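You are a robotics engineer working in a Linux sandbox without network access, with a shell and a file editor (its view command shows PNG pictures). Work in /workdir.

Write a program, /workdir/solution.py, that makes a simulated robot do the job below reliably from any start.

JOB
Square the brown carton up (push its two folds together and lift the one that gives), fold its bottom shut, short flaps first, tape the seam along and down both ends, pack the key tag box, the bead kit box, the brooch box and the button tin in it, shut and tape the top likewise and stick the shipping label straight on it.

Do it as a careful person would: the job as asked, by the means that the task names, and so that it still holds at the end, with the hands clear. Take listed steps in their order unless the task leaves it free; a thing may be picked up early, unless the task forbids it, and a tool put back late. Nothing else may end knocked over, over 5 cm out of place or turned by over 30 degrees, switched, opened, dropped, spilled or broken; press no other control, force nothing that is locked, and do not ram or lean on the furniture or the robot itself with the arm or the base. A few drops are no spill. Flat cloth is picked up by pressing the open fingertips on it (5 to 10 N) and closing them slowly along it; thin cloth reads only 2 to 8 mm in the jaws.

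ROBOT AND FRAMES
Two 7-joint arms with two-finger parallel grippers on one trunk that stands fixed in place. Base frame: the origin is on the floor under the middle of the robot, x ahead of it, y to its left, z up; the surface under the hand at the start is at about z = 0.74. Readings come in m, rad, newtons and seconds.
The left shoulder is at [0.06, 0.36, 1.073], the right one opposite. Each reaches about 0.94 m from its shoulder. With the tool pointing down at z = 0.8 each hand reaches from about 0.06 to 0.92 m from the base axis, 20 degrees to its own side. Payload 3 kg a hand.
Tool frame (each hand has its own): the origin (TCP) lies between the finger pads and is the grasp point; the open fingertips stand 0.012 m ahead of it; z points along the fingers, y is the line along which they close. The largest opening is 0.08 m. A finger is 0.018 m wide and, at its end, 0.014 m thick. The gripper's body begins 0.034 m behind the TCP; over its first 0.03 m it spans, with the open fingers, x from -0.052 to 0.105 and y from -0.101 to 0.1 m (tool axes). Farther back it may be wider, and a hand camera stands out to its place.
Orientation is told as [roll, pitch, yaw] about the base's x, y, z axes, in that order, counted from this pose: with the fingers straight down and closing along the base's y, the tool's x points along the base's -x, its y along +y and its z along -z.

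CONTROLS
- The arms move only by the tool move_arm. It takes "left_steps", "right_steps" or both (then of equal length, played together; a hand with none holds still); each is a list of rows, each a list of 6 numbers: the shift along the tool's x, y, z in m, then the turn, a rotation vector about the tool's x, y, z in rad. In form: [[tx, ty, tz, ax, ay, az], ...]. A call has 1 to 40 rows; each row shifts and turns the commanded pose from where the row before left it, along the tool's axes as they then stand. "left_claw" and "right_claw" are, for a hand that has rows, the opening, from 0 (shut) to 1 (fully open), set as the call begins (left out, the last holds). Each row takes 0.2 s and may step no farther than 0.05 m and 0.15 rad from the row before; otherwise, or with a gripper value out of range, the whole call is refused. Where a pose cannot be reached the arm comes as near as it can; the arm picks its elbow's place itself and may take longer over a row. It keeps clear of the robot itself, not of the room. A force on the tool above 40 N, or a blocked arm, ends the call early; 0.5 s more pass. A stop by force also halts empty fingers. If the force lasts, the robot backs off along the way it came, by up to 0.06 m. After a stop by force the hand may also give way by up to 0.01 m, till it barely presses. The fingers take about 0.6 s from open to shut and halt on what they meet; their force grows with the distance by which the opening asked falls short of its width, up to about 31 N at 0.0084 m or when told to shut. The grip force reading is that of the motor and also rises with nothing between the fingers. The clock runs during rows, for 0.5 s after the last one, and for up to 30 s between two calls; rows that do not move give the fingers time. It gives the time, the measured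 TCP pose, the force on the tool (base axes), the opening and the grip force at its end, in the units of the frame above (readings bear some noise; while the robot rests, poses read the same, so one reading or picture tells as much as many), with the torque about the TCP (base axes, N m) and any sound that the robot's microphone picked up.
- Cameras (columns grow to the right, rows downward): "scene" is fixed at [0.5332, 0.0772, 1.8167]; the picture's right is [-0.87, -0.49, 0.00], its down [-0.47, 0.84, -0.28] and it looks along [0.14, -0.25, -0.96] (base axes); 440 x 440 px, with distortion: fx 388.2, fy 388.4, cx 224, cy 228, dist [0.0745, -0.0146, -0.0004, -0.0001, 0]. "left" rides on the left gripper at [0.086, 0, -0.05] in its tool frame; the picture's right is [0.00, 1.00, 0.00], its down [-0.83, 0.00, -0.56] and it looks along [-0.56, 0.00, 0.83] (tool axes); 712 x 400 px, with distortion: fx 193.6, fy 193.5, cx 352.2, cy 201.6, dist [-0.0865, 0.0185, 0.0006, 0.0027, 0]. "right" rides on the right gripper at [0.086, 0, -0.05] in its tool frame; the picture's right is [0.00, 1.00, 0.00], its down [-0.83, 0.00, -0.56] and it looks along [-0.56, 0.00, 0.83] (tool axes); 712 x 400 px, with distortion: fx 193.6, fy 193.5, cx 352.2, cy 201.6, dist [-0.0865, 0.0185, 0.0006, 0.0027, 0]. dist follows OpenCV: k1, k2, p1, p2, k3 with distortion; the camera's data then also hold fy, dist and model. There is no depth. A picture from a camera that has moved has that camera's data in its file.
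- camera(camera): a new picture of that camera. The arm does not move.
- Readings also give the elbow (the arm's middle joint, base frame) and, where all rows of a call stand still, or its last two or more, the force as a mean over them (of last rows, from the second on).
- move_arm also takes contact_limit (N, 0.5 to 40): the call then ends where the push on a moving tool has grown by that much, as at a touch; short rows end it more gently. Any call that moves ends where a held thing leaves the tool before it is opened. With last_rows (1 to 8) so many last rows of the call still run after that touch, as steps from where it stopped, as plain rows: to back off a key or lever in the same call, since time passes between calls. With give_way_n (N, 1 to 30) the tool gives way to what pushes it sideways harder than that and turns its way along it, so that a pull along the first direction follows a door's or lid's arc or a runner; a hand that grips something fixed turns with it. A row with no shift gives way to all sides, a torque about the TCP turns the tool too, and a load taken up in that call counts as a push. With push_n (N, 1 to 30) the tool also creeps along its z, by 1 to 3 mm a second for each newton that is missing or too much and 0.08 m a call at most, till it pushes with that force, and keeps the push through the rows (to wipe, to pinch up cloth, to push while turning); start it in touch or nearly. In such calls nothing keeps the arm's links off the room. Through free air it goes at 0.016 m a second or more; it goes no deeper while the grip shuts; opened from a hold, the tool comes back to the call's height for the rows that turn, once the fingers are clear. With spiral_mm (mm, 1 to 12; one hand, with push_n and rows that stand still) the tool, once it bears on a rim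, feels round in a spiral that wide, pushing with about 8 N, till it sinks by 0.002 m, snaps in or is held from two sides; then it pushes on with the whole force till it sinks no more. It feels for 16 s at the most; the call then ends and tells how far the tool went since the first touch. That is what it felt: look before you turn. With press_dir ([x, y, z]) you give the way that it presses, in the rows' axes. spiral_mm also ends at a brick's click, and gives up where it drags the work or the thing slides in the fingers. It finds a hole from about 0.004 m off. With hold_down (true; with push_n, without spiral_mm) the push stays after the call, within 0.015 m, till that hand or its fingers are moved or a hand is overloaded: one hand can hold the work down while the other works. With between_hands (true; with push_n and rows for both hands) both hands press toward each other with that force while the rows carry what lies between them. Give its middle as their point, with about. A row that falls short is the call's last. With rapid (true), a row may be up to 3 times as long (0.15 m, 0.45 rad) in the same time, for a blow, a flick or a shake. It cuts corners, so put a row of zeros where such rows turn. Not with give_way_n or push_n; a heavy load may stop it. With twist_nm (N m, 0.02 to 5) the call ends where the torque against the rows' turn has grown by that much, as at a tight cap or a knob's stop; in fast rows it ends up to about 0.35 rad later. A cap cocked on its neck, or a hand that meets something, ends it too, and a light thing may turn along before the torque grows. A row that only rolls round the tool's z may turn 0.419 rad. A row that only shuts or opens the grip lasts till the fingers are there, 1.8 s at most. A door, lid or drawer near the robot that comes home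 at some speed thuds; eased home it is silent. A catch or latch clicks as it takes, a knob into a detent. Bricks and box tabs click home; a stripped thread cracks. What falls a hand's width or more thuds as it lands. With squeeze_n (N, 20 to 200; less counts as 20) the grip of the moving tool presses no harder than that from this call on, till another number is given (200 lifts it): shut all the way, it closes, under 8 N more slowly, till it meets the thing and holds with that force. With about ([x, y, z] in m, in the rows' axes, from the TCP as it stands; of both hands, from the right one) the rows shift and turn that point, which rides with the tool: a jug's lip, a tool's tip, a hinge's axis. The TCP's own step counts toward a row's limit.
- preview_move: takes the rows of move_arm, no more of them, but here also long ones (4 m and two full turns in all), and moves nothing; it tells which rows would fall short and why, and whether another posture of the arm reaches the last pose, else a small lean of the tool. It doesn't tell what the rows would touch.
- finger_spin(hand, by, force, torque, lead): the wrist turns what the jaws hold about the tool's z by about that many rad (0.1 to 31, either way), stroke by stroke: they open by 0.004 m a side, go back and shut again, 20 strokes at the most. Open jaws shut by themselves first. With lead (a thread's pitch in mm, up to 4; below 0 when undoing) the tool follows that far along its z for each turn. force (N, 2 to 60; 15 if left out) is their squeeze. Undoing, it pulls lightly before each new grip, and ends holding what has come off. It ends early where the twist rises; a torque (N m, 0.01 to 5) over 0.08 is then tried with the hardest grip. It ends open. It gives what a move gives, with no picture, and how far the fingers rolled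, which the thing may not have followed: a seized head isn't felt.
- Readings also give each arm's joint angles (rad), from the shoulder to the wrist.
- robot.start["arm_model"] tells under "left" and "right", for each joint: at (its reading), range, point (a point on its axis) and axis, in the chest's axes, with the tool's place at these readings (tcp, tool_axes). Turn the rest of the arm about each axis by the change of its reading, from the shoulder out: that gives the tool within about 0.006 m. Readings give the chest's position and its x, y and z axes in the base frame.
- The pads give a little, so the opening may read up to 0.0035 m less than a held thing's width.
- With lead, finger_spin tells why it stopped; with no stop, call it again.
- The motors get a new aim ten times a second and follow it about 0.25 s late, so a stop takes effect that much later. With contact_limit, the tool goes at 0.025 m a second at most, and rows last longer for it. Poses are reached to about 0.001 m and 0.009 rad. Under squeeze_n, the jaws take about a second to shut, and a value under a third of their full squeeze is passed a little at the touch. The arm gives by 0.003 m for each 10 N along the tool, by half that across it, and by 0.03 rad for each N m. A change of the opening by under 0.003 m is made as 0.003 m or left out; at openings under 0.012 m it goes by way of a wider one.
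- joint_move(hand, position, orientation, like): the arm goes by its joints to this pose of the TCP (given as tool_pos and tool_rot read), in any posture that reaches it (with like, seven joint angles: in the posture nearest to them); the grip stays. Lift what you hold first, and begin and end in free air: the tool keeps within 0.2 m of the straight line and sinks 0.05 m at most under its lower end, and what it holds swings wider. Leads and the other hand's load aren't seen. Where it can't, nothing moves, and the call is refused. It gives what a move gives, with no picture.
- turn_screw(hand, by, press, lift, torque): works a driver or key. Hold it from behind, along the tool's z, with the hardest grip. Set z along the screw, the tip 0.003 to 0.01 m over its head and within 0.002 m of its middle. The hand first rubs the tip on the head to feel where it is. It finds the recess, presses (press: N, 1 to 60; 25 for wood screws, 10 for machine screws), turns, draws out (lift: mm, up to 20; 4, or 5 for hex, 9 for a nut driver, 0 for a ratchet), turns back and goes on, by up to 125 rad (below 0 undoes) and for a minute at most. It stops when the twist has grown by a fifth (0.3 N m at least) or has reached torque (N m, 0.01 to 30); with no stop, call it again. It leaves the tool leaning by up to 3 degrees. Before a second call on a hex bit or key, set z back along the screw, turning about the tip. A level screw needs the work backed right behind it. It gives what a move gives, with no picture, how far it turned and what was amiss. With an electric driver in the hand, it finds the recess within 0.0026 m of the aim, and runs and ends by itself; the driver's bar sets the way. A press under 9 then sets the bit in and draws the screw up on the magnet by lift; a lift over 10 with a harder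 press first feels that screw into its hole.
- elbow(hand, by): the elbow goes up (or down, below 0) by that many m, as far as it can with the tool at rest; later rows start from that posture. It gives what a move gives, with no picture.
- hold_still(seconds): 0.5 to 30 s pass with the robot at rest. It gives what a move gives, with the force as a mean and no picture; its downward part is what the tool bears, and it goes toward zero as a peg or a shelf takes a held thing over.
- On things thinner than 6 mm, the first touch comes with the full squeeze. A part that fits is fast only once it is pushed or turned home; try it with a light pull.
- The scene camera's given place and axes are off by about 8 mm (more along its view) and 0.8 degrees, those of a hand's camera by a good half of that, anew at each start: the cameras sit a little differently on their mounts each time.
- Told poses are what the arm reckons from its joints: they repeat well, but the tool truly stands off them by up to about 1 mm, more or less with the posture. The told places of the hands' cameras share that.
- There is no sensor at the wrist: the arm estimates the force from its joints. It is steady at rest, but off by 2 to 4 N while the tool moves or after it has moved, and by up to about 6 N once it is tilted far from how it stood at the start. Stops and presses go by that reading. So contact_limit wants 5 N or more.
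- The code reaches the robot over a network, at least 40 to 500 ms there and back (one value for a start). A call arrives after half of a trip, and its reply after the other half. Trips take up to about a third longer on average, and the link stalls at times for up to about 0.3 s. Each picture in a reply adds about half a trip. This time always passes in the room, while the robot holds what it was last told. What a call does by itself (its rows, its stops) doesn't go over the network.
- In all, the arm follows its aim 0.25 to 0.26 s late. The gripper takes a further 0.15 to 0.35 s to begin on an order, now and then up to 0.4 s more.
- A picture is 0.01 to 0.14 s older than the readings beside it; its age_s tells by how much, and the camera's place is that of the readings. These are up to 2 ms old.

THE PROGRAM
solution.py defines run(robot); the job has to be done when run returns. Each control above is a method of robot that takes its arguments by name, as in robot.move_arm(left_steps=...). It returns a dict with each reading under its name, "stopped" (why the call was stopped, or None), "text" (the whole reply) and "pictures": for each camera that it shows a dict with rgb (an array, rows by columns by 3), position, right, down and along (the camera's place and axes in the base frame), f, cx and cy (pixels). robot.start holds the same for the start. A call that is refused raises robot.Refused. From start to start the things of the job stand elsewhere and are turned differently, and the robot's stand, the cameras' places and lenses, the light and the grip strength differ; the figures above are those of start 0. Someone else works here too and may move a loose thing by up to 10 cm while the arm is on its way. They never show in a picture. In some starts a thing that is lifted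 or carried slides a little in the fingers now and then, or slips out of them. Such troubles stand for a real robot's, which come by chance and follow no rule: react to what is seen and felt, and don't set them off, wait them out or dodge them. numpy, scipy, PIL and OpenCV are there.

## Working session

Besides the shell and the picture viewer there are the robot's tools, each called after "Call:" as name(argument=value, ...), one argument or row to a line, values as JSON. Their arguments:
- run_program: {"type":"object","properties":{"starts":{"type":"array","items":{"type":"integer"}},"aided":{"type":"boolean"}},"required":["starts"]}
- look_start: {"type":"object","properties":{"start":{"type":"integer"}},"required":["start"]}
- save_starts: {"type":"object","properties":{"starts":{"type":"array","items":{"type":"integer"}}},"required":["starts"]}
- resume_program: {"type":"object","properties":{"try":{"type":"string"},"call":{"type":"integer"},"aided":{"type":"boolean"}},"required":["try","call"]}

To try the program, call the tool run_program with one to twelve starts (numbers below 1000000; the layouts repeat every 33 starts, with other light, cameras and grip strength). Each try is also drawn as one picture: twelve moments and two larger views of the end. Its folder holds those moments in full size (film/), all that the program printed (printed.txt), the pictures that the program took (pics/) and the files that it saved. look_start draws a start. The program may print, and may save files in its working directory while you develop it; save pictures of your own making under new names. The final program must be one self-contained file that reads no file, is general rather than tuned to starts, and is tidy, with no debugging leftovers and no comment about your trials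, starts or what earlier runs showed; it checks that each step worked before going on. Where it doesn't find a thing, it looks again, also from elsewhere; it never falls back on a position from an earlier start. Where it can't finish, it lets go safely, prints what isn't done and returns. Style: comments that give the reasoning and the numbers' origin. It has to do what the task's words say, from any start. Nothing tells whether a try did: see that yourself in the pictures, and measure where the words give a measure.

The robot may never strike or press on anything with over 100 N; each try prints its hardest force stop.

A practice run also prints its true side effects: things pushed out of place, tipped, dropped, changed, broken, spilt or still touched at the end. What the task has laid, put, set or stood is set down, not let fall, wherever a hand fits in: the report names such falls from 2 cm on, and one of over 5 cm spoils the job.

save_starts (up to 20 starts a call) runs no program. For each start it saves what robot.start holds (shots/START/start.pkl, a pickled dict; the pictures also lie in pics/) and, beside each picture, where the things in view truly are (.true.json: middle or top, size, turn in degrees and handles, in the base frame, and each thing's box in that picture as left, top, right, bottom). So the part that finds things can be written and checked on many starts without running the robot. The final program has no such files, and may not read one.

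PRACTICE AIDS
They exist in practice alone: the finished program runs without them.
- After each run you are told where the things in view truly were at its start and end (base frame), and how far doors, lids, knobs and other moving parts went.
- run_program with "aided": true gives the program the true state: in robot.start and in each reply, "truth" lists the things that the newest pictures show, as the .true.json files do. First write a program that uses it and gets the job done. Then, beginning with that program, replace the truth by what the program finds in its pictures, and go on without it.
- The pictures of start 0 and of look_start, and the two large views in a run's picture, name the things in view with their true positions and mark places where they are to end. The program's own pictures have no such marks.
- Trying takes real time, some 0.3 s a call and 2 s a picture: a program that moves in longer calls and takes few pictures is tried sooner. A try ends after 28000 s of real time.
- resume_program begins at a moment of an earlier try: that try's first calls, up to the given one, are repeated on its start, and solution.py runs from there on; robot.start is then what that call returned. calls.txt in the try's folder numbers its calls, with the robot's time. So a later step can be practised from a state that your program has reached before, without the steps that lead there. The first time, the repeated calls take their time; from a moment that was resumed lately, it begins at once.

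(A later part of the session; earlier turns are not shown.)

Call:
run_program(
  starts=[28,21,27,17,9,13,22,3],
  aided=true,
)

```text
start 28: the program ran to its end; ended at 539 s after 202 calls; force stops 0; side effects: none; picture: runs/152_start28/film.png
truly, at the start (base frame, m): brown carton middle [0.755, -0.244, 0.742], turned -84.0 degrees; key tag box middle [0.609, -0.012, 0.754], turned 138.0 degrees; brown carton inside top [0.711, -0.248, 0.818], turned -84.0 degrees; bead kit box middle [0.638, 0.109, 0.757], turned -98.0 degrees; brooch box middle [0.73, 0.141, 0.756], turned -125.0 degrees; button tin middle [0.732, -0.053, 0.754], turned -153.0 degrees; shipping label middle [0.855, 0.085, 0.815], turned -119.0 degrees; brown carton back bottom flap middle [0.682, -0.402, 0.751], turned to 0.0 degrees (shut 90.0, open 0.0); brown carton front bottom flap middle [0.667, -0.253, 0.742], turned to 0.0 degrees (shut 90.0, open 0.0); brown carton left bottom flap middle [0.667, -0.217, 0.748], turned to 0.0 degrees (shut 90.0, open 0.0); label feeder middle [0.878, 0.072, 0.777], turned -119.0 degrees; brown carton back wall middle [0.771, -0.393, 0.751], turned to 178.0 degrees (shut 90.0, open 0.0); brown carton left wall middle [0.752, -0.209, 0.748], turned to 2.0 degrees (shut 90.0, open 0.0); brown carton back top flap middle [0.859, -0.384, 0.751], turned to 0.0 degrees (shut 90.0, open 0.0)
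truly, at the end (base frame, m): brown carton middle [0.755, -0.244, 0.742], turned -84.0 degrees; key tag box middle [0.609, -0.012, 0.754], turned 138.0 degrees; brown carton inside top [0.711, -0.248, 0.818], turned -84.0 degrees; bead kit box middle [0.638, 0.109, 0.757], turned -98.0 degrees; brooch box middle [0.73, 0.141, 0.756], turned -125.0 degrees; button tin middle [0.732, -0.053, 0.754], turned -153.0 degrees; shipping label middle [0.855, 0.085, 0.815], turned -119.0 degrees; red tape gun middle [0.811, -0.618, 0.769], turned 31.0 degrees
truly, parts that move: brown carton back bottom flap turns from 90 (shut) to 0 (open) degrees: 0 at the start, 0 to 0.4 on the way, 0.4 at the end; brown carton front bottom flap turns from 90 (shut) to 0 (open) degrees: 0 at the start, 0 to 0 on the way, -0 at the end; brown carton left bottom flap turns from 90 (shut) to 0 (open) degrees: 0 at the start, 0 to 0 on the way, 0 at the end; brown carton back wall turns from 90 (shut) to 0 (open) degrees: 178 at the start, 178 to 178 on the way, 178 at the end; brown carton left wall turns from 90 (shut) to 0 (open) degrees: 2 at the start, 2 to 2 on the way, 2 at the end; brown carton back top flap turns from 90 (shut) to 0 (open) degrees: 0 at the start, 0 to 0 on the way, 0 at the end; brown carton right bottom flap turns from 90 (shut) to 0 (open) degrees: -0 at the start, -0 to -0 on the way, 0 at the end; brown carton front top flap turns from 90 (shut) to 0 (open) degrees: 0 at the start, 0 to 0 on the way, -0 at the end

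start 21: the program ran to its end; ended at 337 s after 123 calls; force stops 0; side effects: none; picture: runs/152_start21/film.png
truly, at the start (base frame, m): brown carton middle [0.707, -0.031, 0.742], turned -102.0 degrees; key tag box middle [0.56, 0.02, 0.754], turned -102.0 degrees; brown carton inside top [0.663, -0.022, 0.818], turned -102.0 degrees; bead kit box middle [0.631, 0.213, 0.757], turned -175.0 degrees; brooch box middle [0.744, 0.255, 0.756], turned -164.0 degrees; button tin middle [0.744, 0.151, 0.754], turned -95.0 degrees; shipping label middle [0.875, 0.167, 0.815], turned -75.0 degrees; brown carton back bottom flap middle [0.589, -0.159, 0.751], turned to 0.0 degrees (shut 90.0, open 0.0); brown carton back wall middle [0.676, -0.178, 0.751], turned to 178.0 degrees (shut 90.0, open 0.0); brown carton front bottom flap middle [0.62, -0.013, 0.742], turned to 0.0 degrees (shut 90.0, open 0.0); brown carton left bottom flap middle [0.631, 0.021, 0.748], turned to 0.0 degrees (shut 90.0, open 0.0); brown carton back top flap middle [0.763, -0.196, 0.751], turned to 0.0 degrees (shut 90.0, open 0.0); brown carton left wall middle [0.714, 0.003, 0.748], turned to 2.0 degrees (shut 90.0, open 0.0); label feeder middle [0.9, 0.173, 0.777], turned -75.0 degrees; brown carton front top flap middle [0.794, -0.049, 0.742], turned to 0.0 degrees (shut 90.0, open 0.0); brown carton left top flap middle [0.797, -0.014, 0.748], turned to 0.0 degrees (shut 90.0, open 0.0)
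truly, at the end (base frame, m): brown carton middle [0.707, -0.031, 0.742], turned -102.0 degrees; key tag box middle [0.56, 0.02, 0.754], turned -102.0 degrees; brown carton inside top [0.663, -0.022, 0.818], turned -102.0 degrees; bead kit box middle [0.631, 0.213, 0.757], turned -175.0 degrees; brooch box middle [0.744, 0.255, 0.756], turned -164.0 degrees; button tin middle [0.744, 0.151, 0.754], turned -95.0 degrees; shipping label middle [0.875, 0.167, 0.815], turned -75.0 degrees; red tape gun middle [0.842, -0.467, 0.769], turned 12.0 degrees
truly, parts that move: brown carton back bottom flap turns from 90 (shut) to 0 (open) degrees: 0 at the start, 0 to 0 on the way, 0 at the end; brown carton back wall turns from 90 (shut) to 0 (open) degrees: 178 at the start, 178 to 178 on the way, 178 at the end; brown carton front bottom flap turns from 90 (shut) to 0 (open) degrees: 0 at the start, 0 to 0 on the way, 0 at the end; brown carton left bottom flap turns from 90 (shut) to 0 (open) degrees: 0 at the start, 0 to 0 on the way, 0 at the end; brown carton back top flap turns from 90 (shut) to 0 (open) degrees: 0 at the start, 0 to 0 on the way, 0 at the end; brown carton left wall turns from 90 (shut) to 0 (open) degrees: 2 at the start, 2 to 2 on the way, 2 at the end; brown carton front top flap turns from 90 (shut) to 0 (open) degrees: 0 at the start, 0 to 0 on the way, 0 at the end; brown carton left top flap turns from 90 (shut) to 0 (open) degrees: 0 at the start, 0 to 0 on the way, 0 at the end

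start 27: the program ran to its end; ended at 452 s after 165 calls; force stops 0; side effects: none; picture: runs/152_start27/film.png
truly, at the start (base frame, m): brown carton middle [0.554, -0.038, 0.742], turned -96.0 degrees; key tag box middle [0.443, 0.172, 0.754], turned -3.0 degrees; brown carton inside top [0.509, -0.034, 0.818], turned -96.0 degrees; bead kit box middle [0.438, 0.326, 0.757], turned -143.0 degrees; brooch box middle [0.577, 0.305, 0.756], turned 28.0 degrees; button tin middle [0.574, 0.139, 0.754], turned -33.0 degrees; shipping label middle [0.734, 0.165, 0.815], turned -109.0 degrees; brown carton left bottom flap middle [0.473, 0.005, 0.748], turned to 0.0 degrees (shut 90.0, open 0.0); brown carton front bottom flap middle [0.465, -0.029, 0.742], turned to 0.0 degrees (shut 90.0, open 0.0); brown carton left wall middle [0.557, -0.003, 0.748], turned to 2.0 degrees (shut 90.0, open 0.0); brown carton back bottom flap middle [0.451, -0.178, 0.751], turned to 0.0 degrees (shut 90.0, open 0.0); brown carton back wall middle [0.539, -0.187, 0.751], turned to 178.0 degrees (shut 90.0, open 0.0); brown carton left top flap middle [0.642, -0.012, 0.748], turned to 0.0 degrees (shut 90.0, open 0.0); brown carton front top flap middle [0.642, -0.047, 0.742], turned to 0.0 degrees (shut 90.0, open 0.0); brown carton back top flap middle [0.627, -0.196, 0.751], turned to 0.0 degrees (shut 90.0, open 0.0); label feeder middle [0.759, 0.157, 0.777], turned -109.0 degrees
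truly, at the end (base frame, m): brown carton middle [0.554, -0.038, 0.742], turned -96.0 degrees; key tag box middle [0.443, 0.172, 0.754], turned -3.0 degrees; brown carton inside top [0.509, -0.034, 0.818], turned -96.0 degrees; bead kit box middle [0.438, 0.326, 0.757], turned -143.0 degrees; brooch box middle [0.577, 0.305, 0.756], turned 28.0 degrees; button tin middle [0.574, 0.139, 0.754], turned -33.0 degrees; shipping label middle [0.734, 0.165, 0.815], turned -109.0 degrees; red tape gun middle [0.635, -0.42, 0.769], turned 33.0 degrees
truly, parts that move: brown carton left bottom flap turns from 90 (shut) to 0 (open) degrees: 0 at the start, 0 to 0 on the way, 0 at the end; brown carton front bottom flap turns from 90 (shut) to 0 (open) degrees: 0 at the start, 0 to 0 on the way, 0 at the end; brown carton left wall turns from 90 (shut) to 0 (open) degrees: 2 at the start, 2 to 2 on the way, 2 at the end; brown carton back bottom flap turns from 90 (shut) to 0 (open) degrees: 0 at the start, 0 to 0 on the way, 0 at the end; brown carton back wall turns from 90 (shut) to 0 (open) degrees: 178 at the start, 178 to 178 on the way, 178 at the end; brown carton left top flap turns from 90 (shut) to 0 (open) degrees: 0 at the start, 0 to 0 on the way, 0 at the end; brown carton front top flap turns from 90 (shut) to 0 (open) degrees: 0 at the start, 0 to 0 on the way, 0 at the end; brown carton back top flap turns from 90 (shut) to 0 (open) degrees: 0 at the start, 0 to 0 on the way, 0 at the end

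start 17: the program ran to its end; ended at 507 s after 178 calls; force stops 0; side effects: none; picture: runs/152_start17/film.png
truly, at the start (base frame, m): brown carton middle [0.719, -0.185, 0.742], turned -95.0 degrees; key tag box middle [0.54, -0.035, 0.754], turned 29.0 degrees; brown carton inside top [0.674, -0.181, 0.818], turned -95.0 degrees; bead kit box middle [0.464, 0.138, 0.757], turned 68.0 degrees; brooch box middle [0.554, 0.152, 0.756], turned 80.0 degrees; button tin middle [0.684, 0.034, 0.754], turned -147.0 degrees; shipping label middle [0.657, 0.158, 0.815], turned -63.0 degrees; label feeder middle [0.68, 0.17, 0.777], turned -63.0 degrees; brown carton back bottom flap middle [0.617, -0.327, 0.751], turned to 0.0 degrees (shut 90.0, open 0.0); brown carton front bottom flap middle [0.63, -0.177, 0.742], turned to 0.0 degrees (shut 90.0, open 0.0); brown carton right bottom flap middle [0.618, -0.362, 0.744], turned to -0.0 degrees (shut 90.0, open 0.0); brown carton left bottom flap middle [0.637, -0.143, 0.748], turned to 0.0 degrees (shut 90.0, open 0.0); brown carton back wall middle [0.705, -0.335, 0.751], turned to 178.0 degrees (shut 90.0, open 0.0); brown carton left wall middle [0.722, -0.15, 0.748], turned to 2.0 degrees (shut 90.0, open 0.0); brown carton back top flap middle [0.794, -0.343, 0.751], turned to 0.0 degrees (shut 90.0, open 0.0); brown carton front top flap middle [0.807, -0.193, 0.742], turned to 0.0 degrees (shut 90.0, open 0.0)
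truly, at the end (base frame, m): brown carton middle [0.658, -0.149, 0.742], turned -143.0 degrees; key tag box middle [0.54, -0.035, 0.754], turned 29.0 degrees; brown carton inside top [0.631, -0.114, 0.818], turned -143.0 degrees; bead kit box middle [0.464, 0.138, 0.757], turned 68.0 degrees; brooch box middle [0.554, 0.152, 0.756], turned 80.0 degrees; button tin middle [0.684, 0.034, 0.754], turned -147.0 degrees; shipping label middle [0.657, 0.158, 0.815], turned -63.0 degrees; red tape gun middle [0.668, -0.541, 0.769], turned 8.0 degrees
truly, parts that move: brown carton back bottom flap turns from 90 (shut) to 0 (open) degrees: 0 at the start, 0 to 0.1 on the way, 0.1 at the end; brown carton front bottom flap turns from 90 (shut) to 0 (open) degrees: 0 at the start, 0 to 0 on the way, 0 at the end; brown carton right bottom flap turns from 90 (shut) to 0 (open) degrees: -0 at the start, -0 to -0 on the way, 0 at the end; brown carton left bottom flap turns from 90 (shut) to 0 (open) degrees: 0 at the start, 0 to 0 on the way, 0 at the end; brown carton back wall turns from 90 (shut) to 0 (open) degrees: 178 at the start, 178 to 178 on the way, 178 at the end; brown carton left wall turns from 90 (shut) to 0 (open) degrees: 2 at the start, 2 to 2 on the way, 2 at the end; brown carton back top flap turns from 90 (shut) to 0 (open) degrees: 0 at the start, 0 to 0.5 on the way, 0.5 at the end; brown carton front top flap turns from 90 (shut) to 0 (open) degrees: 0 at the start, 0 to 0.1 on the way, 0.1 at the end

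start 9: the program ran to its end; ended at 504 s after 184 calls; force stops 0; side effects: none; picture: runs/152_start9/film.png
truly, at the start (base frame, m): brown carton middle [0.622, -0.173, 0.742], turned 17.0 degrees; key tag box middle [0.607, 0.346, 0.754], turned -96.0 degrees; brown carton inside top [0.635, -0.215, 0.818], turned 17.0 degrees; bead kit box middle [0.54, 0.166, 0.757], turned 138.0 degrees; brooch box middle [0.694, 0.132, 0.756], turned 110.0 degrees; button tin middle [0.498, -0.017, 0.754], turned 19.0 degrees; shipping label middle [0.781, 0.131, 0.815], turned -94.0 degrees; brown carton left wall middle [0.589, -0.183, 0.748], turned to 2.0 degrees (shut 90.0, open 0.0); brown carton left bottom flap middle [0.613, -0.264, 0.748], turned to 0.0 degrees (shut 90.0, open 0.0); brown carton left top flap middle [0.564, -0.101, 0.748], turned to 0.0 degrees (shut 90.0, open 0.0); brown carton front bottom flap middle [0.648, -0.258, 0.742], turned to 0.0 degrees (shut 90.0, open 0.0); brown carton front top flap middle [0.597, -0.088, 0.742], turned to 0.0 degrees (shut 90.0, open 0.0); label feeder middle [0.807, 0.129, 0.777], turned -94.0 degrees; brown carton back top flap middle [0.741, -0.045, 0.751], turned to 0.0 degrees (shut 90.0, open 0.0); brown carton back wall middle [0.766, -0.13, 0.751], turned to 178.0 degrees (shut 90.0, open 0.0); red tape gun middle [0.641, -0.468, 0.769], turned 16.0 degrees
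truly, at the end (base frame, m): key tag box middle [0.607, 0.346, 0.754], turned -96.0 degrees; brown carton inside top [0.635, -0.204, 0.818], turned 22.0 degrees; bead kit box middle [0.54, 0.166, 0.757], turned 138.0 degrees; brooch box middle [0.694, 0.132, 0.756], turned 110.0 degrees; button tin middle [0.498, -0.017, 0.754], turned 19.0 degrees; shipping label middle [0.781, 0.131, 0.815], turned -94.0 degrees; red tape gun middle [0.639, -0.466, 0.769], turned 17.0 degrees
truly, parts that move: brown carton left wall turns from 90 (shut) to 0 (open) degrees: 2 at the start, 2 to 2 on the way, 2 at the end; brown carton left bottom flap turns from 90 (shut) to 0 (open) degrees: 0 at the start, 0 to 0 on the way, 0 at the end; brown carton left top flap turns from 90 (shut) to 0 (open) degrees: 0 at the start, 0 to 0.1 on the way, 0.1 at the end; brown carton front bottom flap turns from 90 (shut) to 0 (open) degrees: 0 at the start, 0 to 0.1 on the way, 0.1 at the end; brown carton front top flap turns from 90 (shut) to 0 (open) degrees: 0 at the start, 0 to 0 on the way, 0 at the end; brown carton back top flap turns from 90 (shut) to 0 (open) degrees: 0 at the start, 0 to 0 on the way, 0 at the end; brown carton back wall turns from 90 (shut) to 0 (open) degrees: 178 at the start, 178 to 178 on the way, 178 at the end; brown carton right top flap turns from 90 (shut) to 0 (open) degrees: -0 at the start, -0 to -0 on the way, -0 at the end

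start 13: the program ran to its end; ended at 1050 s after 380 calls; force stops 0; side effects: none; picture: runs/152_start13/film.png
truly, at the start (base frame, m): brown carton middle [0.625, -0.175, 0.742], turned -90.0 degrees; key tag box middle [0.713, 0.14, 0.754], turned -6.0 degrees; brown carton inside top [0.58, -0.175, 0.818], turned -90.0 degrees; bead kit box middle [0.518, -0.006, 0.757], turned 67.0 degrees; brooch box middle [0.457, 0.146, 0.756], turned 78.0 degrees; button tin middle [0.597, 0.182, 0.754], turned 148.0 degrees; shipping label middle [0.76, 0.04, 0.815], turned -90.0 degrees; brown carton back wall middle [0.625, -0.325, 0.751], turned to 178.0 degrees (shut 90.0, open 0.0); brown carton back top flap middle [0.714, -0.325, 0.751], turned to 0.0 degrees (shut 90.0, open 0.0); brown carton back bottom flap middle [0.536, -0.325, 0.751], turned to 0.0 degrees (shut 90.0, open 0.0); brown carton right wall middle [0.625, -0.36, 0.744], turned to 2.0 degrees (shut 90.0, open 0.0); brown carton left wall middle [0.625, -0.14, 0.748], turned to 2.0 degrees (shut 90.0, open 0.0); brown carton front top flap middle [0.714, -0.175, 0.742], turned to 0.0 degrees (shut 90.0, open 0.0); brown carton front bottom flap middle [0.536, -0.175, 0.742], turned to 0.0 degrees (shut 90.0, open 0.0); brown carton left top flap middle [0.71, -0.14, 0.748], turned to 0.0 degrees (shut 90.0, open 0.0); brown carton right bottom flap middle [0.54, -0.36, 0.744], turned to -0.0 degrees (shut 90.0, open 0.0)
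truly, at the end (base frame, m): brown carton middle [0.626, -0.169, 0.746], turned -94.0 degrees; key tag box middle [0.713, 0.14, 0.754], turned -6.0 degrees; brown carton inside top [0.581, -0.168, 0.822], turned -94.0 degrees; bead kit box middle [0.518, -0.005, 0.757], turned 68.0 degrees; brooch box middle [0.457, 0.146, 0.756], turned 78.0 degrees; button tin middle [0.597, 0.182, 0.754], turned 148.0 degrees; shipping label middle [0.76, 0.04, 0.815], turned -90.0 degrees; brown carton back wall middle [0.615, -0.318, 0.749], turned to 178.0 degrees (shut 90.0, open 0.0); red tape gun middle [0.584, -0.437, 0.776], turned -90.0 degrees; brown carton back top flap middle [0.703, -0.325, 0.75], turned to -0.6 degrees (shut 90.0, open 0.0); brown carton back bottom flap middle [0.526, -0.312, 0.749], turned to 0.2 degrees (shut 90.0, open 0.0); brown carton right bottom flap middle [0.528, -0.347, 0.742], turned to 0.2 degrees (shut 90.0, open 0.0); brown carton left wall middle [0.629, -0.134, 0.753], turned to 2.0 degrees (shut 90.0, open 0.0); brown carton front top flap middle [0.715, -0.175, 0.746], turned to 0.3 degrees (shut 90.0, open 0.0); brown carton front bottom flap middle [0.538, -0.162, 0.746], turned to 0.2 degrees (shut 90.0, open 0.0); brown carton left top flap middle [0.713, -0.14, 0.753], turned to 0.1 degrees (shut 90.0, open 0.0)
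truly, parts that move: brown carton back wall turns from 90 (shut) to 0 (open) degrees: 178 at the start, 178 to 178 on the way, 178 at the end; brown carton back top flap turns from 90 (shut) to 0 (open) degrees: 0 at the start, -0.6 to 0.5 on the way, -0.6 at the end; brown carton back bottom flap turns from 90 (shut) to 0 (open) degrees: 0 at the start, 0 to 0.2 on the way, 0.2 at the end; brown carton right wall turns from 90 (shut) to 0 (open) degrees: 2 at the start, 2 to 2 on the way, 2 at the end; brown carton left wall turns from 90 (shut) to 0 (open) degrees: 2 at the start, 2 to 2 on the way, 2 at the end; brown carton front top flap turns from 90 (shut) to 0 (open) degrees: 0 at the start, 0 to 0.3 on the way, 0.3 at the end; brown carton front bottom flap turns from 90 (shut) to 0 (open) degrees: 0 at the start, 0 to 0.2 on the way, 0.2 at the end; brown carton left top flap turns from 90 (shut) to 0 (open) degrees: 0 at the start, 0 to 0.1 on the way, 0.1 at the end

start 22: the program ran to its end; ended at 440 s after 141 calls; force stops 0; side effects: none; picture: runs/152_start22/film.png
truly, at the start (base frame, m): brown carton middle [0.625, -0.259, 0.742], turned -107.0 degrees; key tag box middle [0.592, -0.057, 0.754], turned -94.0 degrees; brown carton inside top [0.582, -0.246, 0.818], turned -107.0 degrees; bead kit box middle [0.511, -0.003, 0.757], turned 90.0 degrees; brooch box middle [0.635, 0.088, 0.756], turned 129.0 degrees; button tin middle [0.708, -0.091, 0.754], turned 103.0 degrees; shipping label middle [0.803, -0.114, 0.815], turned -88.0 degrees; brown carton back bottom flap middle [0.496, -0.377, 0.751], turned to 0.0 degrees (shut 90.0, open 0.0); brown carton back wall middle [0.581, -0.402, 0.751], turned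 to 178.0 degrees (shut 90.0, open 0.0); brown carton back top flap middle [0.666, -0.428, 0.751], turned to 0.0 degrees (shut 90.0, open 0.0); brown carton front bottom flap middle [0.54, -0.233, 0.742], turned to 0.0 degrees (shut 90.0, open 0.0); red tape gun middle [0.658, -0.61, 0.769], turned 15.0 degrees; brown carton left bottom flap middle [0.554, -0.201, 0.748], turned to 0.0 degrees (shut 90.0, open 0.0); brown carton left wall middle [0.635, -0.225, 0.748], turned to 2.0 degrees (shut 90.0, open 0.0); brown carton front top flap middle [0.71, -0.285, 0.742], turned to 0.0 degrees (shut 90.0, open 0.0); brown carton left top flap middle [0.716, -0.25, 0.748], turned to 0.0 degrees (shut 90.0, open 0.0)
truly, at the end (base frame, m): brown carton middle [0.624, -0.258, 0.742], turned -107.0 degrees; key tag box middle [0.592, -0.057, 0.754], turned -94.0 degrees; brown carton inside top [0.582, -0.245, 0.818], turned -107.0 degrees; bead kit box middle [0.511, -0.003, 0.757], turned 90.0 degrees; brooch box middle [0.635, 0.088, 0.756], turned 129.0 degrees; button tin middle [0.708, -0.091, 0.754], turned 103.0 degrees; shipping label middle [0.803, -0.114, 0.815], turned -88.0 degrees; red tape gun middle [0.656, -0.609, 0.769], turned 16.0 degrees
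truly, parts that move: brown carton back bottom flap turns from 90 (shut) to 0 (open) degrees: 0 at the start, 0 to 0 on the way, 0 at the end; brown carton back wall turns from 90 (shut) to 0 (open) degrees: 178 at the start, 178 to 178 on the way, 178 at the end; brown carton back top flap turns from 90 (shut) to 0 (open) degrees: 0 at the start, 0 to 0.5 on the way, 0.4 at the end; brown carton front bottom flap turns from 90 (shut) to 0 (open) degrees: 0 at the start, 0 to 0 on the way, -0 at the end; brown carton left bottom flap turns from 90 (shut) to 0 (open) degrees: 0 at the start, 0 to 0 on the way, 0 at the end; brown carton left wall turns from 90 (shut) to 0 (open) degrees: 2 at the start, 2 to 2 on the way, 2 at the end; brown carton front top flap turns from 90 (shut) to 0 (open) degrees: 0 at the start, 0 to 0 on the way, 0 at the end; brown carton left top flap turns from 90 (shut) to 0 (open) degrees: 0 at the start, 0 to 0 on the way, 0 at the end

start 3: the program ran to its end; ended at 525 s after 192 calls; force stops 0; side effects: none; picture: runs/152_start3/film.png
truly, at the start (base frame, m): brown carton middle [0.631, -0.115, 0.742], turned -113.0 degrees; key tag box middle [0.579, 0.136, 0.754], turned -80.0 degrees; brown carton inside top [0.589, -0.098, 0.818], turned -113.0 degrees; bead kit box middle [0.465, 0.003, 0.757], turned -80.0 degrees; brooch box middle [0.55, 0.26, 0.756], turned -169.0 degrees; button tin middle [0.681, 0.151, 0.754], turned 155.0 degrees; shipping label middle [0.782, 0.137, 0.815], turned -100.0 degrees; brown carton back top flap middle [0.655, -0.287, 0.751], turned to 0.0 degrees (shut 90.0, open 0.0); brown carton back wall middle [0.573, -0.253, 0.751], turned to 178.0 degrees (shut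 90.0, open 0.0); label feeder middle [0.807, 0.132, 0.777], turned -100.0 degrees; brown carton front top flap middle [0.713, -0.149, 0.742], turned to 0.0 degrees (shut 90.0, open 0.0); brown carton back bottom flap middle [0.491, -0.219, 0.751], turned to 0.0 degrees (shut 90.0, open 0.0); brown carton left top flap middle [0.722, -0.115, 0.748], turned to 0.0 degrees (shut 90.0, open 0.0); brown carton left wall middle [0.644, -0.083, 0.748], turned to 2.0 degrees (shut 90.0, open 0.0); brown carton front bottom flap middle [0.549, -0.081, 0.742], turned to 0.0 degrees (shut 90.0, open 0.0); red tape gun middle [0.67, -0.445, 0.769], turned 17.0 degrees
truly, at the end (base frame, m): brown carton middle [0.631, -0.115, 0.742], turned -113.0 degrees; key tag box middle [0.579, 0.136, 0.754], turned -80.0 degrees; brown carton inside top [0.589, -0.098, 0.818], turned -113.0 degrees; bead kit box middle [0.465, 0.003, 0.757], turned -80.0 degrees; brooch box middle [0.55, 0.26, 0.756], turned -169.0 degrees; button tin middle [0.681, 0.151, 0.754], turned 155.0 degrees; shipping label middle [0.782, 0.137, 0.815], turned -100.0 degrees; red tape gun middle [1.008, -0.375, 0.789], turned 157.0 degrees; leaflet middle [1.121, -0.12, 0.873], turned -87.0 degrees; brown carton back top flap middle [0.655, -0.287, 0.751], turned to 0.0 degrees (shut 90.0, open 0.0); pen pot middle [1.205, -0.6, 0.789], turned -90.0 degrees; brown carton front top flap middle [0.713, -0.149, 0.742], turned to 0.0 degrees (shut 90.0, open 0.0); brown carton left top flap middle [0.722, -0.115, 0.748], turned to 0.0 degrees (shut 90.0, open 0.0); brown carton back wall middle [0.573, -0.253, 0.751], turned to 178.0 degrees (shut 90.0, open 0.0); brown carton left wall middle [0.644, -0.083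, 0.748], turned to 2.0 degrees (shut 90.0, open 0.0)
truly, parts that move: brown carton back top flap turns from 90 (shut) to 0 (open) degrees: 0 at the start, 0 to 0 on the way, 0 at the end; brown carton back wall turns from 90 (shut) to 0 (open) degrees: 178 at the start, 178 to 178 on the way, 178 at the end; brown carton front top flap turns from 90 (shut) to 0 (open) degrees: 0 at the start, 0 to 0 on the way, 0 at the end; brown carton back bottom flap turns from 90 (shut) to 0 (open) degrees: 0 at the start, 0 to 0 on the way, 0 at the end; brown carton left top flap turns from 90 (shut) to 0 (open) degrees: 0 at the start, 0 to 0 on the way, 0 at the end; brown carton left wall turns from 90 (shut) to 0 (open) degrees: 2 at the start, 2 to 2 on the way, 2 at the end; brown carton front bottom flap turns from 90 (shut) to 0 (open) degrees: 0 at the start, 0 to 0 on the way, 0 at the end; brown carton left bottom flap turns from 90 (shut) to 0 (open) degrees: 0 at the start, 0 to 0 on the way, 0 at the end
```

```bash
cd /workdir; cat src/*.py > solution.py; for s in 28 21 27 17 9 13 22 3; do echo == $s; grep -E "DROP|fallen|OVER|PLAN|FAILED|RECOV|GAVE|DONE|>>" runs/152_start$s/log.txt | grep -v "heard" | sed 's/ q\[.*\]//; s/SEE//; s/ true.*//' | cut -c1-130; done
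```

```text
== 28
DROP [0.894 -0.472 0.84] 130.3 -128
FAILED drop Hindered('the right hand fell short')
#32 t114  R [0.676 -0.495 0.778] F[-0.8 -0.3 -2.2] w0.0219 >> stopped in row 39 (right hand): the force on the tool changed by as 
  #45 fallen [0.717 -0.478 0.776] ypr [3 1 3] s0.44
  #55 fallen NONE s0.55
  #66 fallen [0.718 -0.477 0.778] ypr [3 -0 4] s0.52
  #76 fallen NONE s0.53
  #87 fallen [0.723 -0.479 0.772] ypr [3 1 1] s0.51
  #98 fallen NONE s0.54
FAILED fetch Trouble('the tape gun is not to be seen') locate:1273 < fetch_gun:1920 < recover:2370
  #109 fallen NONE s0.50
  #120 fallen [0.717 -0.477 0.778] ypr [3 -0 4] s0.52
  #130 fallen NONE s0.54
  #141 fallen [0.723 -0.48 0.772] ypr [3 1 0] s0.52
  #152 fallen [0.718 -0.477 0.777] ypr [3 1 4] s0.50
  PLAN grip [-0.045 -0.016 0.003] z [0 0 -1] laid ypr [0 0 0]
#161 t431  R [0.783 -0.655 0.771] F[0.4 -0.9 0] w0.0219 >> stopped in row 11 (right hand): the force on the tool changed by as muc
  #174 fallen [0.812 -0.618 0.771] ypr [32 0 2] s0.69
RECOVERED
DROP [0.838 -0.369 0.84] 164.7 -88
FAILED drop Hindered('the right hand fell short')
  #191 fallen [0.812 -0.618 0.771] ypr [33 -2 -1] s0.62
  #202 fallen [0.812 -0.618 0.771] ypr [32 -0 2] s0.70
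RECOVERED
DONE
== 21
DROP [0.742 -0.474 0.84] 120.7 -128
#29 t66  R [0.805 -0.492 0.846] F[0.6 2.5 0.3] w0.0000 >> stopped in row 2 (right hand): the held thing left the tool; the command
FAILED drop Slipped('what was held has left the hand')
  #42 fallen [0.841 -0.463 0.772] ypr [13 1 2] s0.69
RECOVERED
DROP [0.801 -0.478 0.84] 132.6 -88
  #66 fallen [0.788 -0.466 0.829] ypr [146 49 -91] s0.62
  OVER -1 z [0.5 0 -0.87]
  #81 fallen [0.87 -0.348 0.769] ypr [-168 -1 0] s0.67
  PLAN none
  #100 fallen [0.788 -0.402 0.77] ypr [-168 -1 -0] s0.70
  PLAN grip [-0.045 -0.017 0.003] z [-0 0 -1] laid ypr [-0 0 -0]
#110 t313  R [0.801 -0.494 0.772] F[-0.6 1.5 -4.2] w0.0221 >> stopped in row 11 (right hand): the force on the tool changed by as 
  #123 fallen [0.842 -0.466 0.77] ypr [13 -0 -1] s0.72
RECOVERED
DONE
== 27
DROP [0.828 -0.494 0.84] 113.2 -88
  #44 fallen [0.725 -0.659 0.77] ypr [69 -2 0] s0.67
  #54 fallen [0.725 -0.659 0.772] ypr [68 1 1] s0.73
  PLAN grip [-0.045 -0.016 0.003] z [-0 0 -1] laid ypr [0 0 0]
#63 t163  R [0.606 -0.459 0.776] F[0.1 0.1 -2.5] w0.0220 >> stopped in row 9 (right hand): the force on the tool changed by as muc
  #76 fallen [0.634 -0.419 0.771] ypr [34 -1 -1] s0.75
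RECOVERED
DROP [0.823 -0.409 0.84] 111.1 -128
  #100 fallen [0.793 -0.525 0.791] ypr [153 -21 -92] s0.72
  #110 fallen [0.795 -0.524 0.789] ypr [153 -20 -91] s0.75
  OVER -1 z [0 -0 -1]
  #124 fallen [0.881 -0.411 0.77] ypr [126 0 1] s0.77
  PLAN none
  #143 fallen [0.783 -0.432 0.77] ypr [127 -1 -2] s0.75
  PLAN grip [-0.045 -0.016 0.003] z [0 0 -1] laid ypr [0 0 0]
#152 t431  R [0.606 -0.459 0.774] F[0.7 -0.4 -2.1] w0.0220 >> stopped in row 10 (right hand): the force on the tool changed by as 
  #165 fallen [0.634 -0.42 0.771] ypr [34 -0 -1] s0.74
RECOVERED
DONE
== 17
DROP [0.843 -0.362 0.84] 120.6 -128
FAILED drop Hindered('the right hand fell short')
#32 t113  R [0.708 -0.47 0.789] F[0.9 -0.4 -1.2] w0.0220 >> stopped in row 34 (right hand): the force on the tool changed by as mu
  #46 fallen [0.726 -0.422 0.775] ypr [54 -1 -1] s0.50
  PLAN grip [-0.045 -0.017 0.003] z [0 -0 -1] laid ypr [-0 0 -0]
#54 t163  R [0.628 -0.564 0.772] F[0.5 0.4 -2.6] w0.0220 >> stopped in row 11 (right hand): the force on the tool changed by as mu
  #68 fallen [0.669 -0.538 0.771] ypr [10 -1 -3] s0.63
RECOVERED
DROP [0.835 -0.398 0.84] 128.6 -88
  #92 fallen [0.962 -0.46 0.772] ypr [114 -2 2] s0.73
  #103 fallen [0.964 -0.46 0.771] ypr [113 -2 -2] s0.71
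  PLAN none
  #124 fallen [0.874 -0.462 0.769] ypr [125 -0 -1] s0.65
  PLAN none
  #144 fallen NONE s0.34
  #156 fallen [0.777 -0.473 0.775] ypr [115 1 5] s0.57
  PLAN grip [-0.045 -0.017 0.003] z [-0 0 -1] laid ypr [0 0 0]
#165 t488  R [0.629 -0.563 0.778] F[-0.1 1.9 -4.1] w0.0220 >> stopped in row 9 (right hand): the force on the tool changed by as m
  #178 fallen [0.668 -0.537 0.77] ypr [10 -1 -3] s0.73
RECOVERED
DONE
== 9
DROP [0.756 -0.492 0.84] 113.5 -128
  #45 fallen [0.731 -0.614 0.79] ypr [157 -21 -91] s0.50
  #55 fallen [0.733 -0.614 0.789] ypr [157 -21 -91] s0.74
  OVER -1 z [0 -0 -1]
  #71 fallen [0.803 -0.5 0.769] ypr [130 -0 0] s0.77
  PLAN grip [-0.07 -0.016 0.003] z [-0.34 0 -0.94] laid ypr [-0 0 -0]
#80 t216  R [0.576 -0.502 0.772] F[-0.1 -0.2 -3.4] w0.0219 >> stopped in row 10 (right hand): the force on the tool changed by as 
  #92 fallen [0.637 -0.463 0.77] ypr [18 0 1] s0.69
RECOVERED
DROP [0.764 -0.462 0.84] 145.4 -88
  #116 fallen [0.87 -0.472 0.789] ypr [172 -21 -93] s0.77
  #126 fallen [0.87 -0.472 0.789] ypr [171 -21 -90] s0.72
  OVER -1 z [0 0 -1]
  #141 fallen [0.903 -0.357 0.77] ypr [147 -1 -1] s0.64
  PLAN none
  #162 fallen [0.811 -0.392 0.771] ypr [147 -1 -2] s0.69
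  PLAN grip [-0.07 -0.017 0.003] z [-0.34 -0 -0.94] laid ypr [-0 0 -0]
#171 t477  R [0.578 -0.503 0.773] F[-2.9 0 -3.1] w0.0219 >> stopped in row 10 (right hand): the force on the tool changed by as mu
  #184 fallen [0.639 -0.463 0.771] ypr [18 0 1] s0.70
RECOVERED
DONE
== 13
DROP [0.724 -0.381 0.84] 117.5 -128
  #45 fallen [0.728 -0.526 0.789] ypr [169 -21 -93] s0.53
  #55 fallen [0.727 -0.524 0.79] ypr [168 -21 -89] s0.53
  OVER -1 z [0 -0 -1]
  #69 fallen [0.747 -0.444 0.777] ypr [149 -6 -10] s0.56
  PLAN grip [-0.045 -0.016 0.003] z [0 0 -1] laid ypr [0 0 0]
#78 t240  R [0.596 -0.582 0.774] F[-0.3 -0.3 -2.3] w0.0220 >> stopped in row 10 (right hand): the force on the tool changed by as 
  #92 fallen [0.637 -0.556 0.77] ypr [12 -1 -1] s0.73
RECOVERED
DROP [0.87 -0.381 0.84] 115.6 -88
  #116 fallen [0.862 -0.494 0.79] ypr [93 -19 -93] s0.62
  #126 fallen [0.863 -0.493 0.79] ypr [93 -19 -92] s0.64
  OVER -1 None
  PLAN none
  OVER 1 None
  #148 fallen [0.794 -0.496 0.772] ypr [82 -1 175] s0.58
  PLAN grip [-0.07 -0.017 -0.003] z [0.47 0 0.88] laid ypr [-101 15 -85]
#158 t477  R [0.7 -0.439 0.846] F[1.2 1.4 -5.6] w0.0220 >> stopped in row 11 (right hand): the force on the tool changed by as muc
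  #172 fallen [0.716 -0.509 0.829] ypr [-73 49 -88] s0.45
  OVER -1 z [0 -0 -1]
  #187 fallen NONE s0.30
  #199 fallen NONE s0.27
  #210 fallen NONE s0.36
  #221 fallen NONE s0.31
  #233 fallen NONE s0.29
  #244 fallen NONE s0.35
FAILED fetch Trouble('the tape gun is not to be seen') locate:1273 < fetch_gun:1920 < recover:2370
  #255 fallen NONE s0.33
  #267 fallen NONE s0.31
  #278 fallen NONE s0.34
  #289 fallen NONE s0.35
  #301 fallen NONE s0.31
  #312 fallen NONE s0.35
FAILED fetch Trouble('the tape gun is not to be seen') locate:1273 < fetch_gun:1920 < recover:2370
  #323 fallen NONE s0.31
  #335 fallen NONE s0.29
  #346 fallen NONE s0.30
  #357 fallen NONE s0.32
  #369 fallen NONE s0.34
  #380 fallen NONE s0.36
FAILED fetch Trouble('the tape gun is not to be seen') locate:1273 < fetch_gun:1920 < recover:2370
GAVE UP
== 22
DROP [0.816 -0.392 0.84] 136.2 -128
FAILED drop Hindered('the right hand fell short')
#32 t123  R [0.64 -0.53 0.779] F[-0.3 -1.5 -1.3] w0.0218 >> stopped in row 33 (right hand): the force on the tool changed by as mu
  #46 fallen NONE s0.48
  #58 fallen [0.685 -0.526 0.778] ypr [-9 1 -3] s0.51
  PLAN grip [-0.045 -0.017 0.003] z [-0 -0 -1] laid ypr [0 0 0]
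#67 t214  R [0.619 -0.639 0.774] F[-0.9 -2 -2.8] w0.0221 >> stopped in row 10 (right hand): the force on the tool changed by as mu
  #81 fallen [0.658 -0.61 0.77] ypr [17 -0 -1] s0.65
RECOVERED
DROP [0.826 -0.386 0.84] 157.7 -88
FAILED drop Hindered('the right hand fell short')
#92 t321  R [0.64 -0.531 0.779] F[0.5 -2.3 -3.9] w0.0218 >> stopped in row 33 (right hand): the force on the tool changed by as mu
  #106 fallen NONE s0.49
  #118 fallen [0.683 -0.526 0.778] ypr [-9 2 -3] s0.54
  PLAN grip [-0.045 -0.016 0.003] z [-0 -0 -1] laid ypr [0 0 0]
#127 t410  R [0.619 -0.638 0.775] F[-1.3 -1.6 -2.9] w0.0221 >> stopped in row 10 (right hand): the force on the tool changed by as
  #141 fallen [0.658 -0.608 0.77] ypr [17 -0 -1] s0.66
RECOVERED
DONE
== 3
DROP [0.828 -0.455 0.84] 123.7 -128
FAILED drop Hindered('the right hand fell short')
#31 t106  R [0.645 -0.462 0.878] F[-1.3 0.3 -0.2] w0.0000 >> stopped in row 29 (right hand): the held thing left the tool; the com
  #44 fallen [0.651 -0.482 0.766] ypr [39 -3 177] s0.72
  PLAN grip [-0.07 -0.016 -0.003] z [0.47 0 0.88] laid ypr [-63 15 -85]
#53 t161  R [0.641 -0.399 0.847] F[-1.1 1.1 -1.6] w0.0221 >> stopped in row 10 (right hand): the force on the tool changed by as m
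  #66 fallen [0.706 -0.447 0.828] ypr [-26 49 -91] s0.46
  OVER -1 z [-0.35 -0.35 -0.87]
  #79 fallen [0.646 -0.572 0.77] ypr [21 -1 -2] s0.73
  PLAN grip [-0.045 -0.016 0.003] z [0 -0 -1] laid ypr [0 0 0]
#88 t254  R [0.631 -0.474 0.772] F[-1.1 -1.4 -3.2] w0.0221 >> stopped in row 10 (right hand): the force on the tool changed by as 
  #101 fallen [0.669 -0.441 0.771] ypr [20 0 2] s0.67
RECOVERED
DROP [0.912 -0.358 0.84] 117.9 -88
  #124 fallen [1.008 -0.373 0.792] ypr [160 -22 -91] s0.59
  #135 fallen [1.007 -0.373 0.788] ypr [159 -20 -91] s0.62
  OVER -1 None
  PLAN none
  OVER 1 None
FAILED fetch Hindered('the right hand fell short') arrive:314 < move:295 < rake:1307 < fetch_gun:1936 < recover:2370
  #151 fallen [1.008 -0.373 0.792] ypr [160 -22 -91] s0.58
  #162 fallen [1.008 -0.374 0.789] ypr [159 -21 -91] s0.57
  OVER -1 None
  PLAN none
  OVER 1 None
FAILED fetch Hindered('the right hand fell short') arrive:314 < move:295 < rake:1307 < fetch_gun:1936 < recover:2370
  #178 fallen [1.011 -0.375 0.792] ypr [159 -22 -91] s0.60
  #189 fallen [1.009 -0.375 0.789] ypr [158 -20 -91] s0.60
  OVER -1 None
  PLAN none
  OVER 1 None
FAILED fetch Hindered('the right hand fell short') arrive:314 < move:295 < rake:1307 < fetch_gun:1936 < recover:2370
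GAVE UP
```

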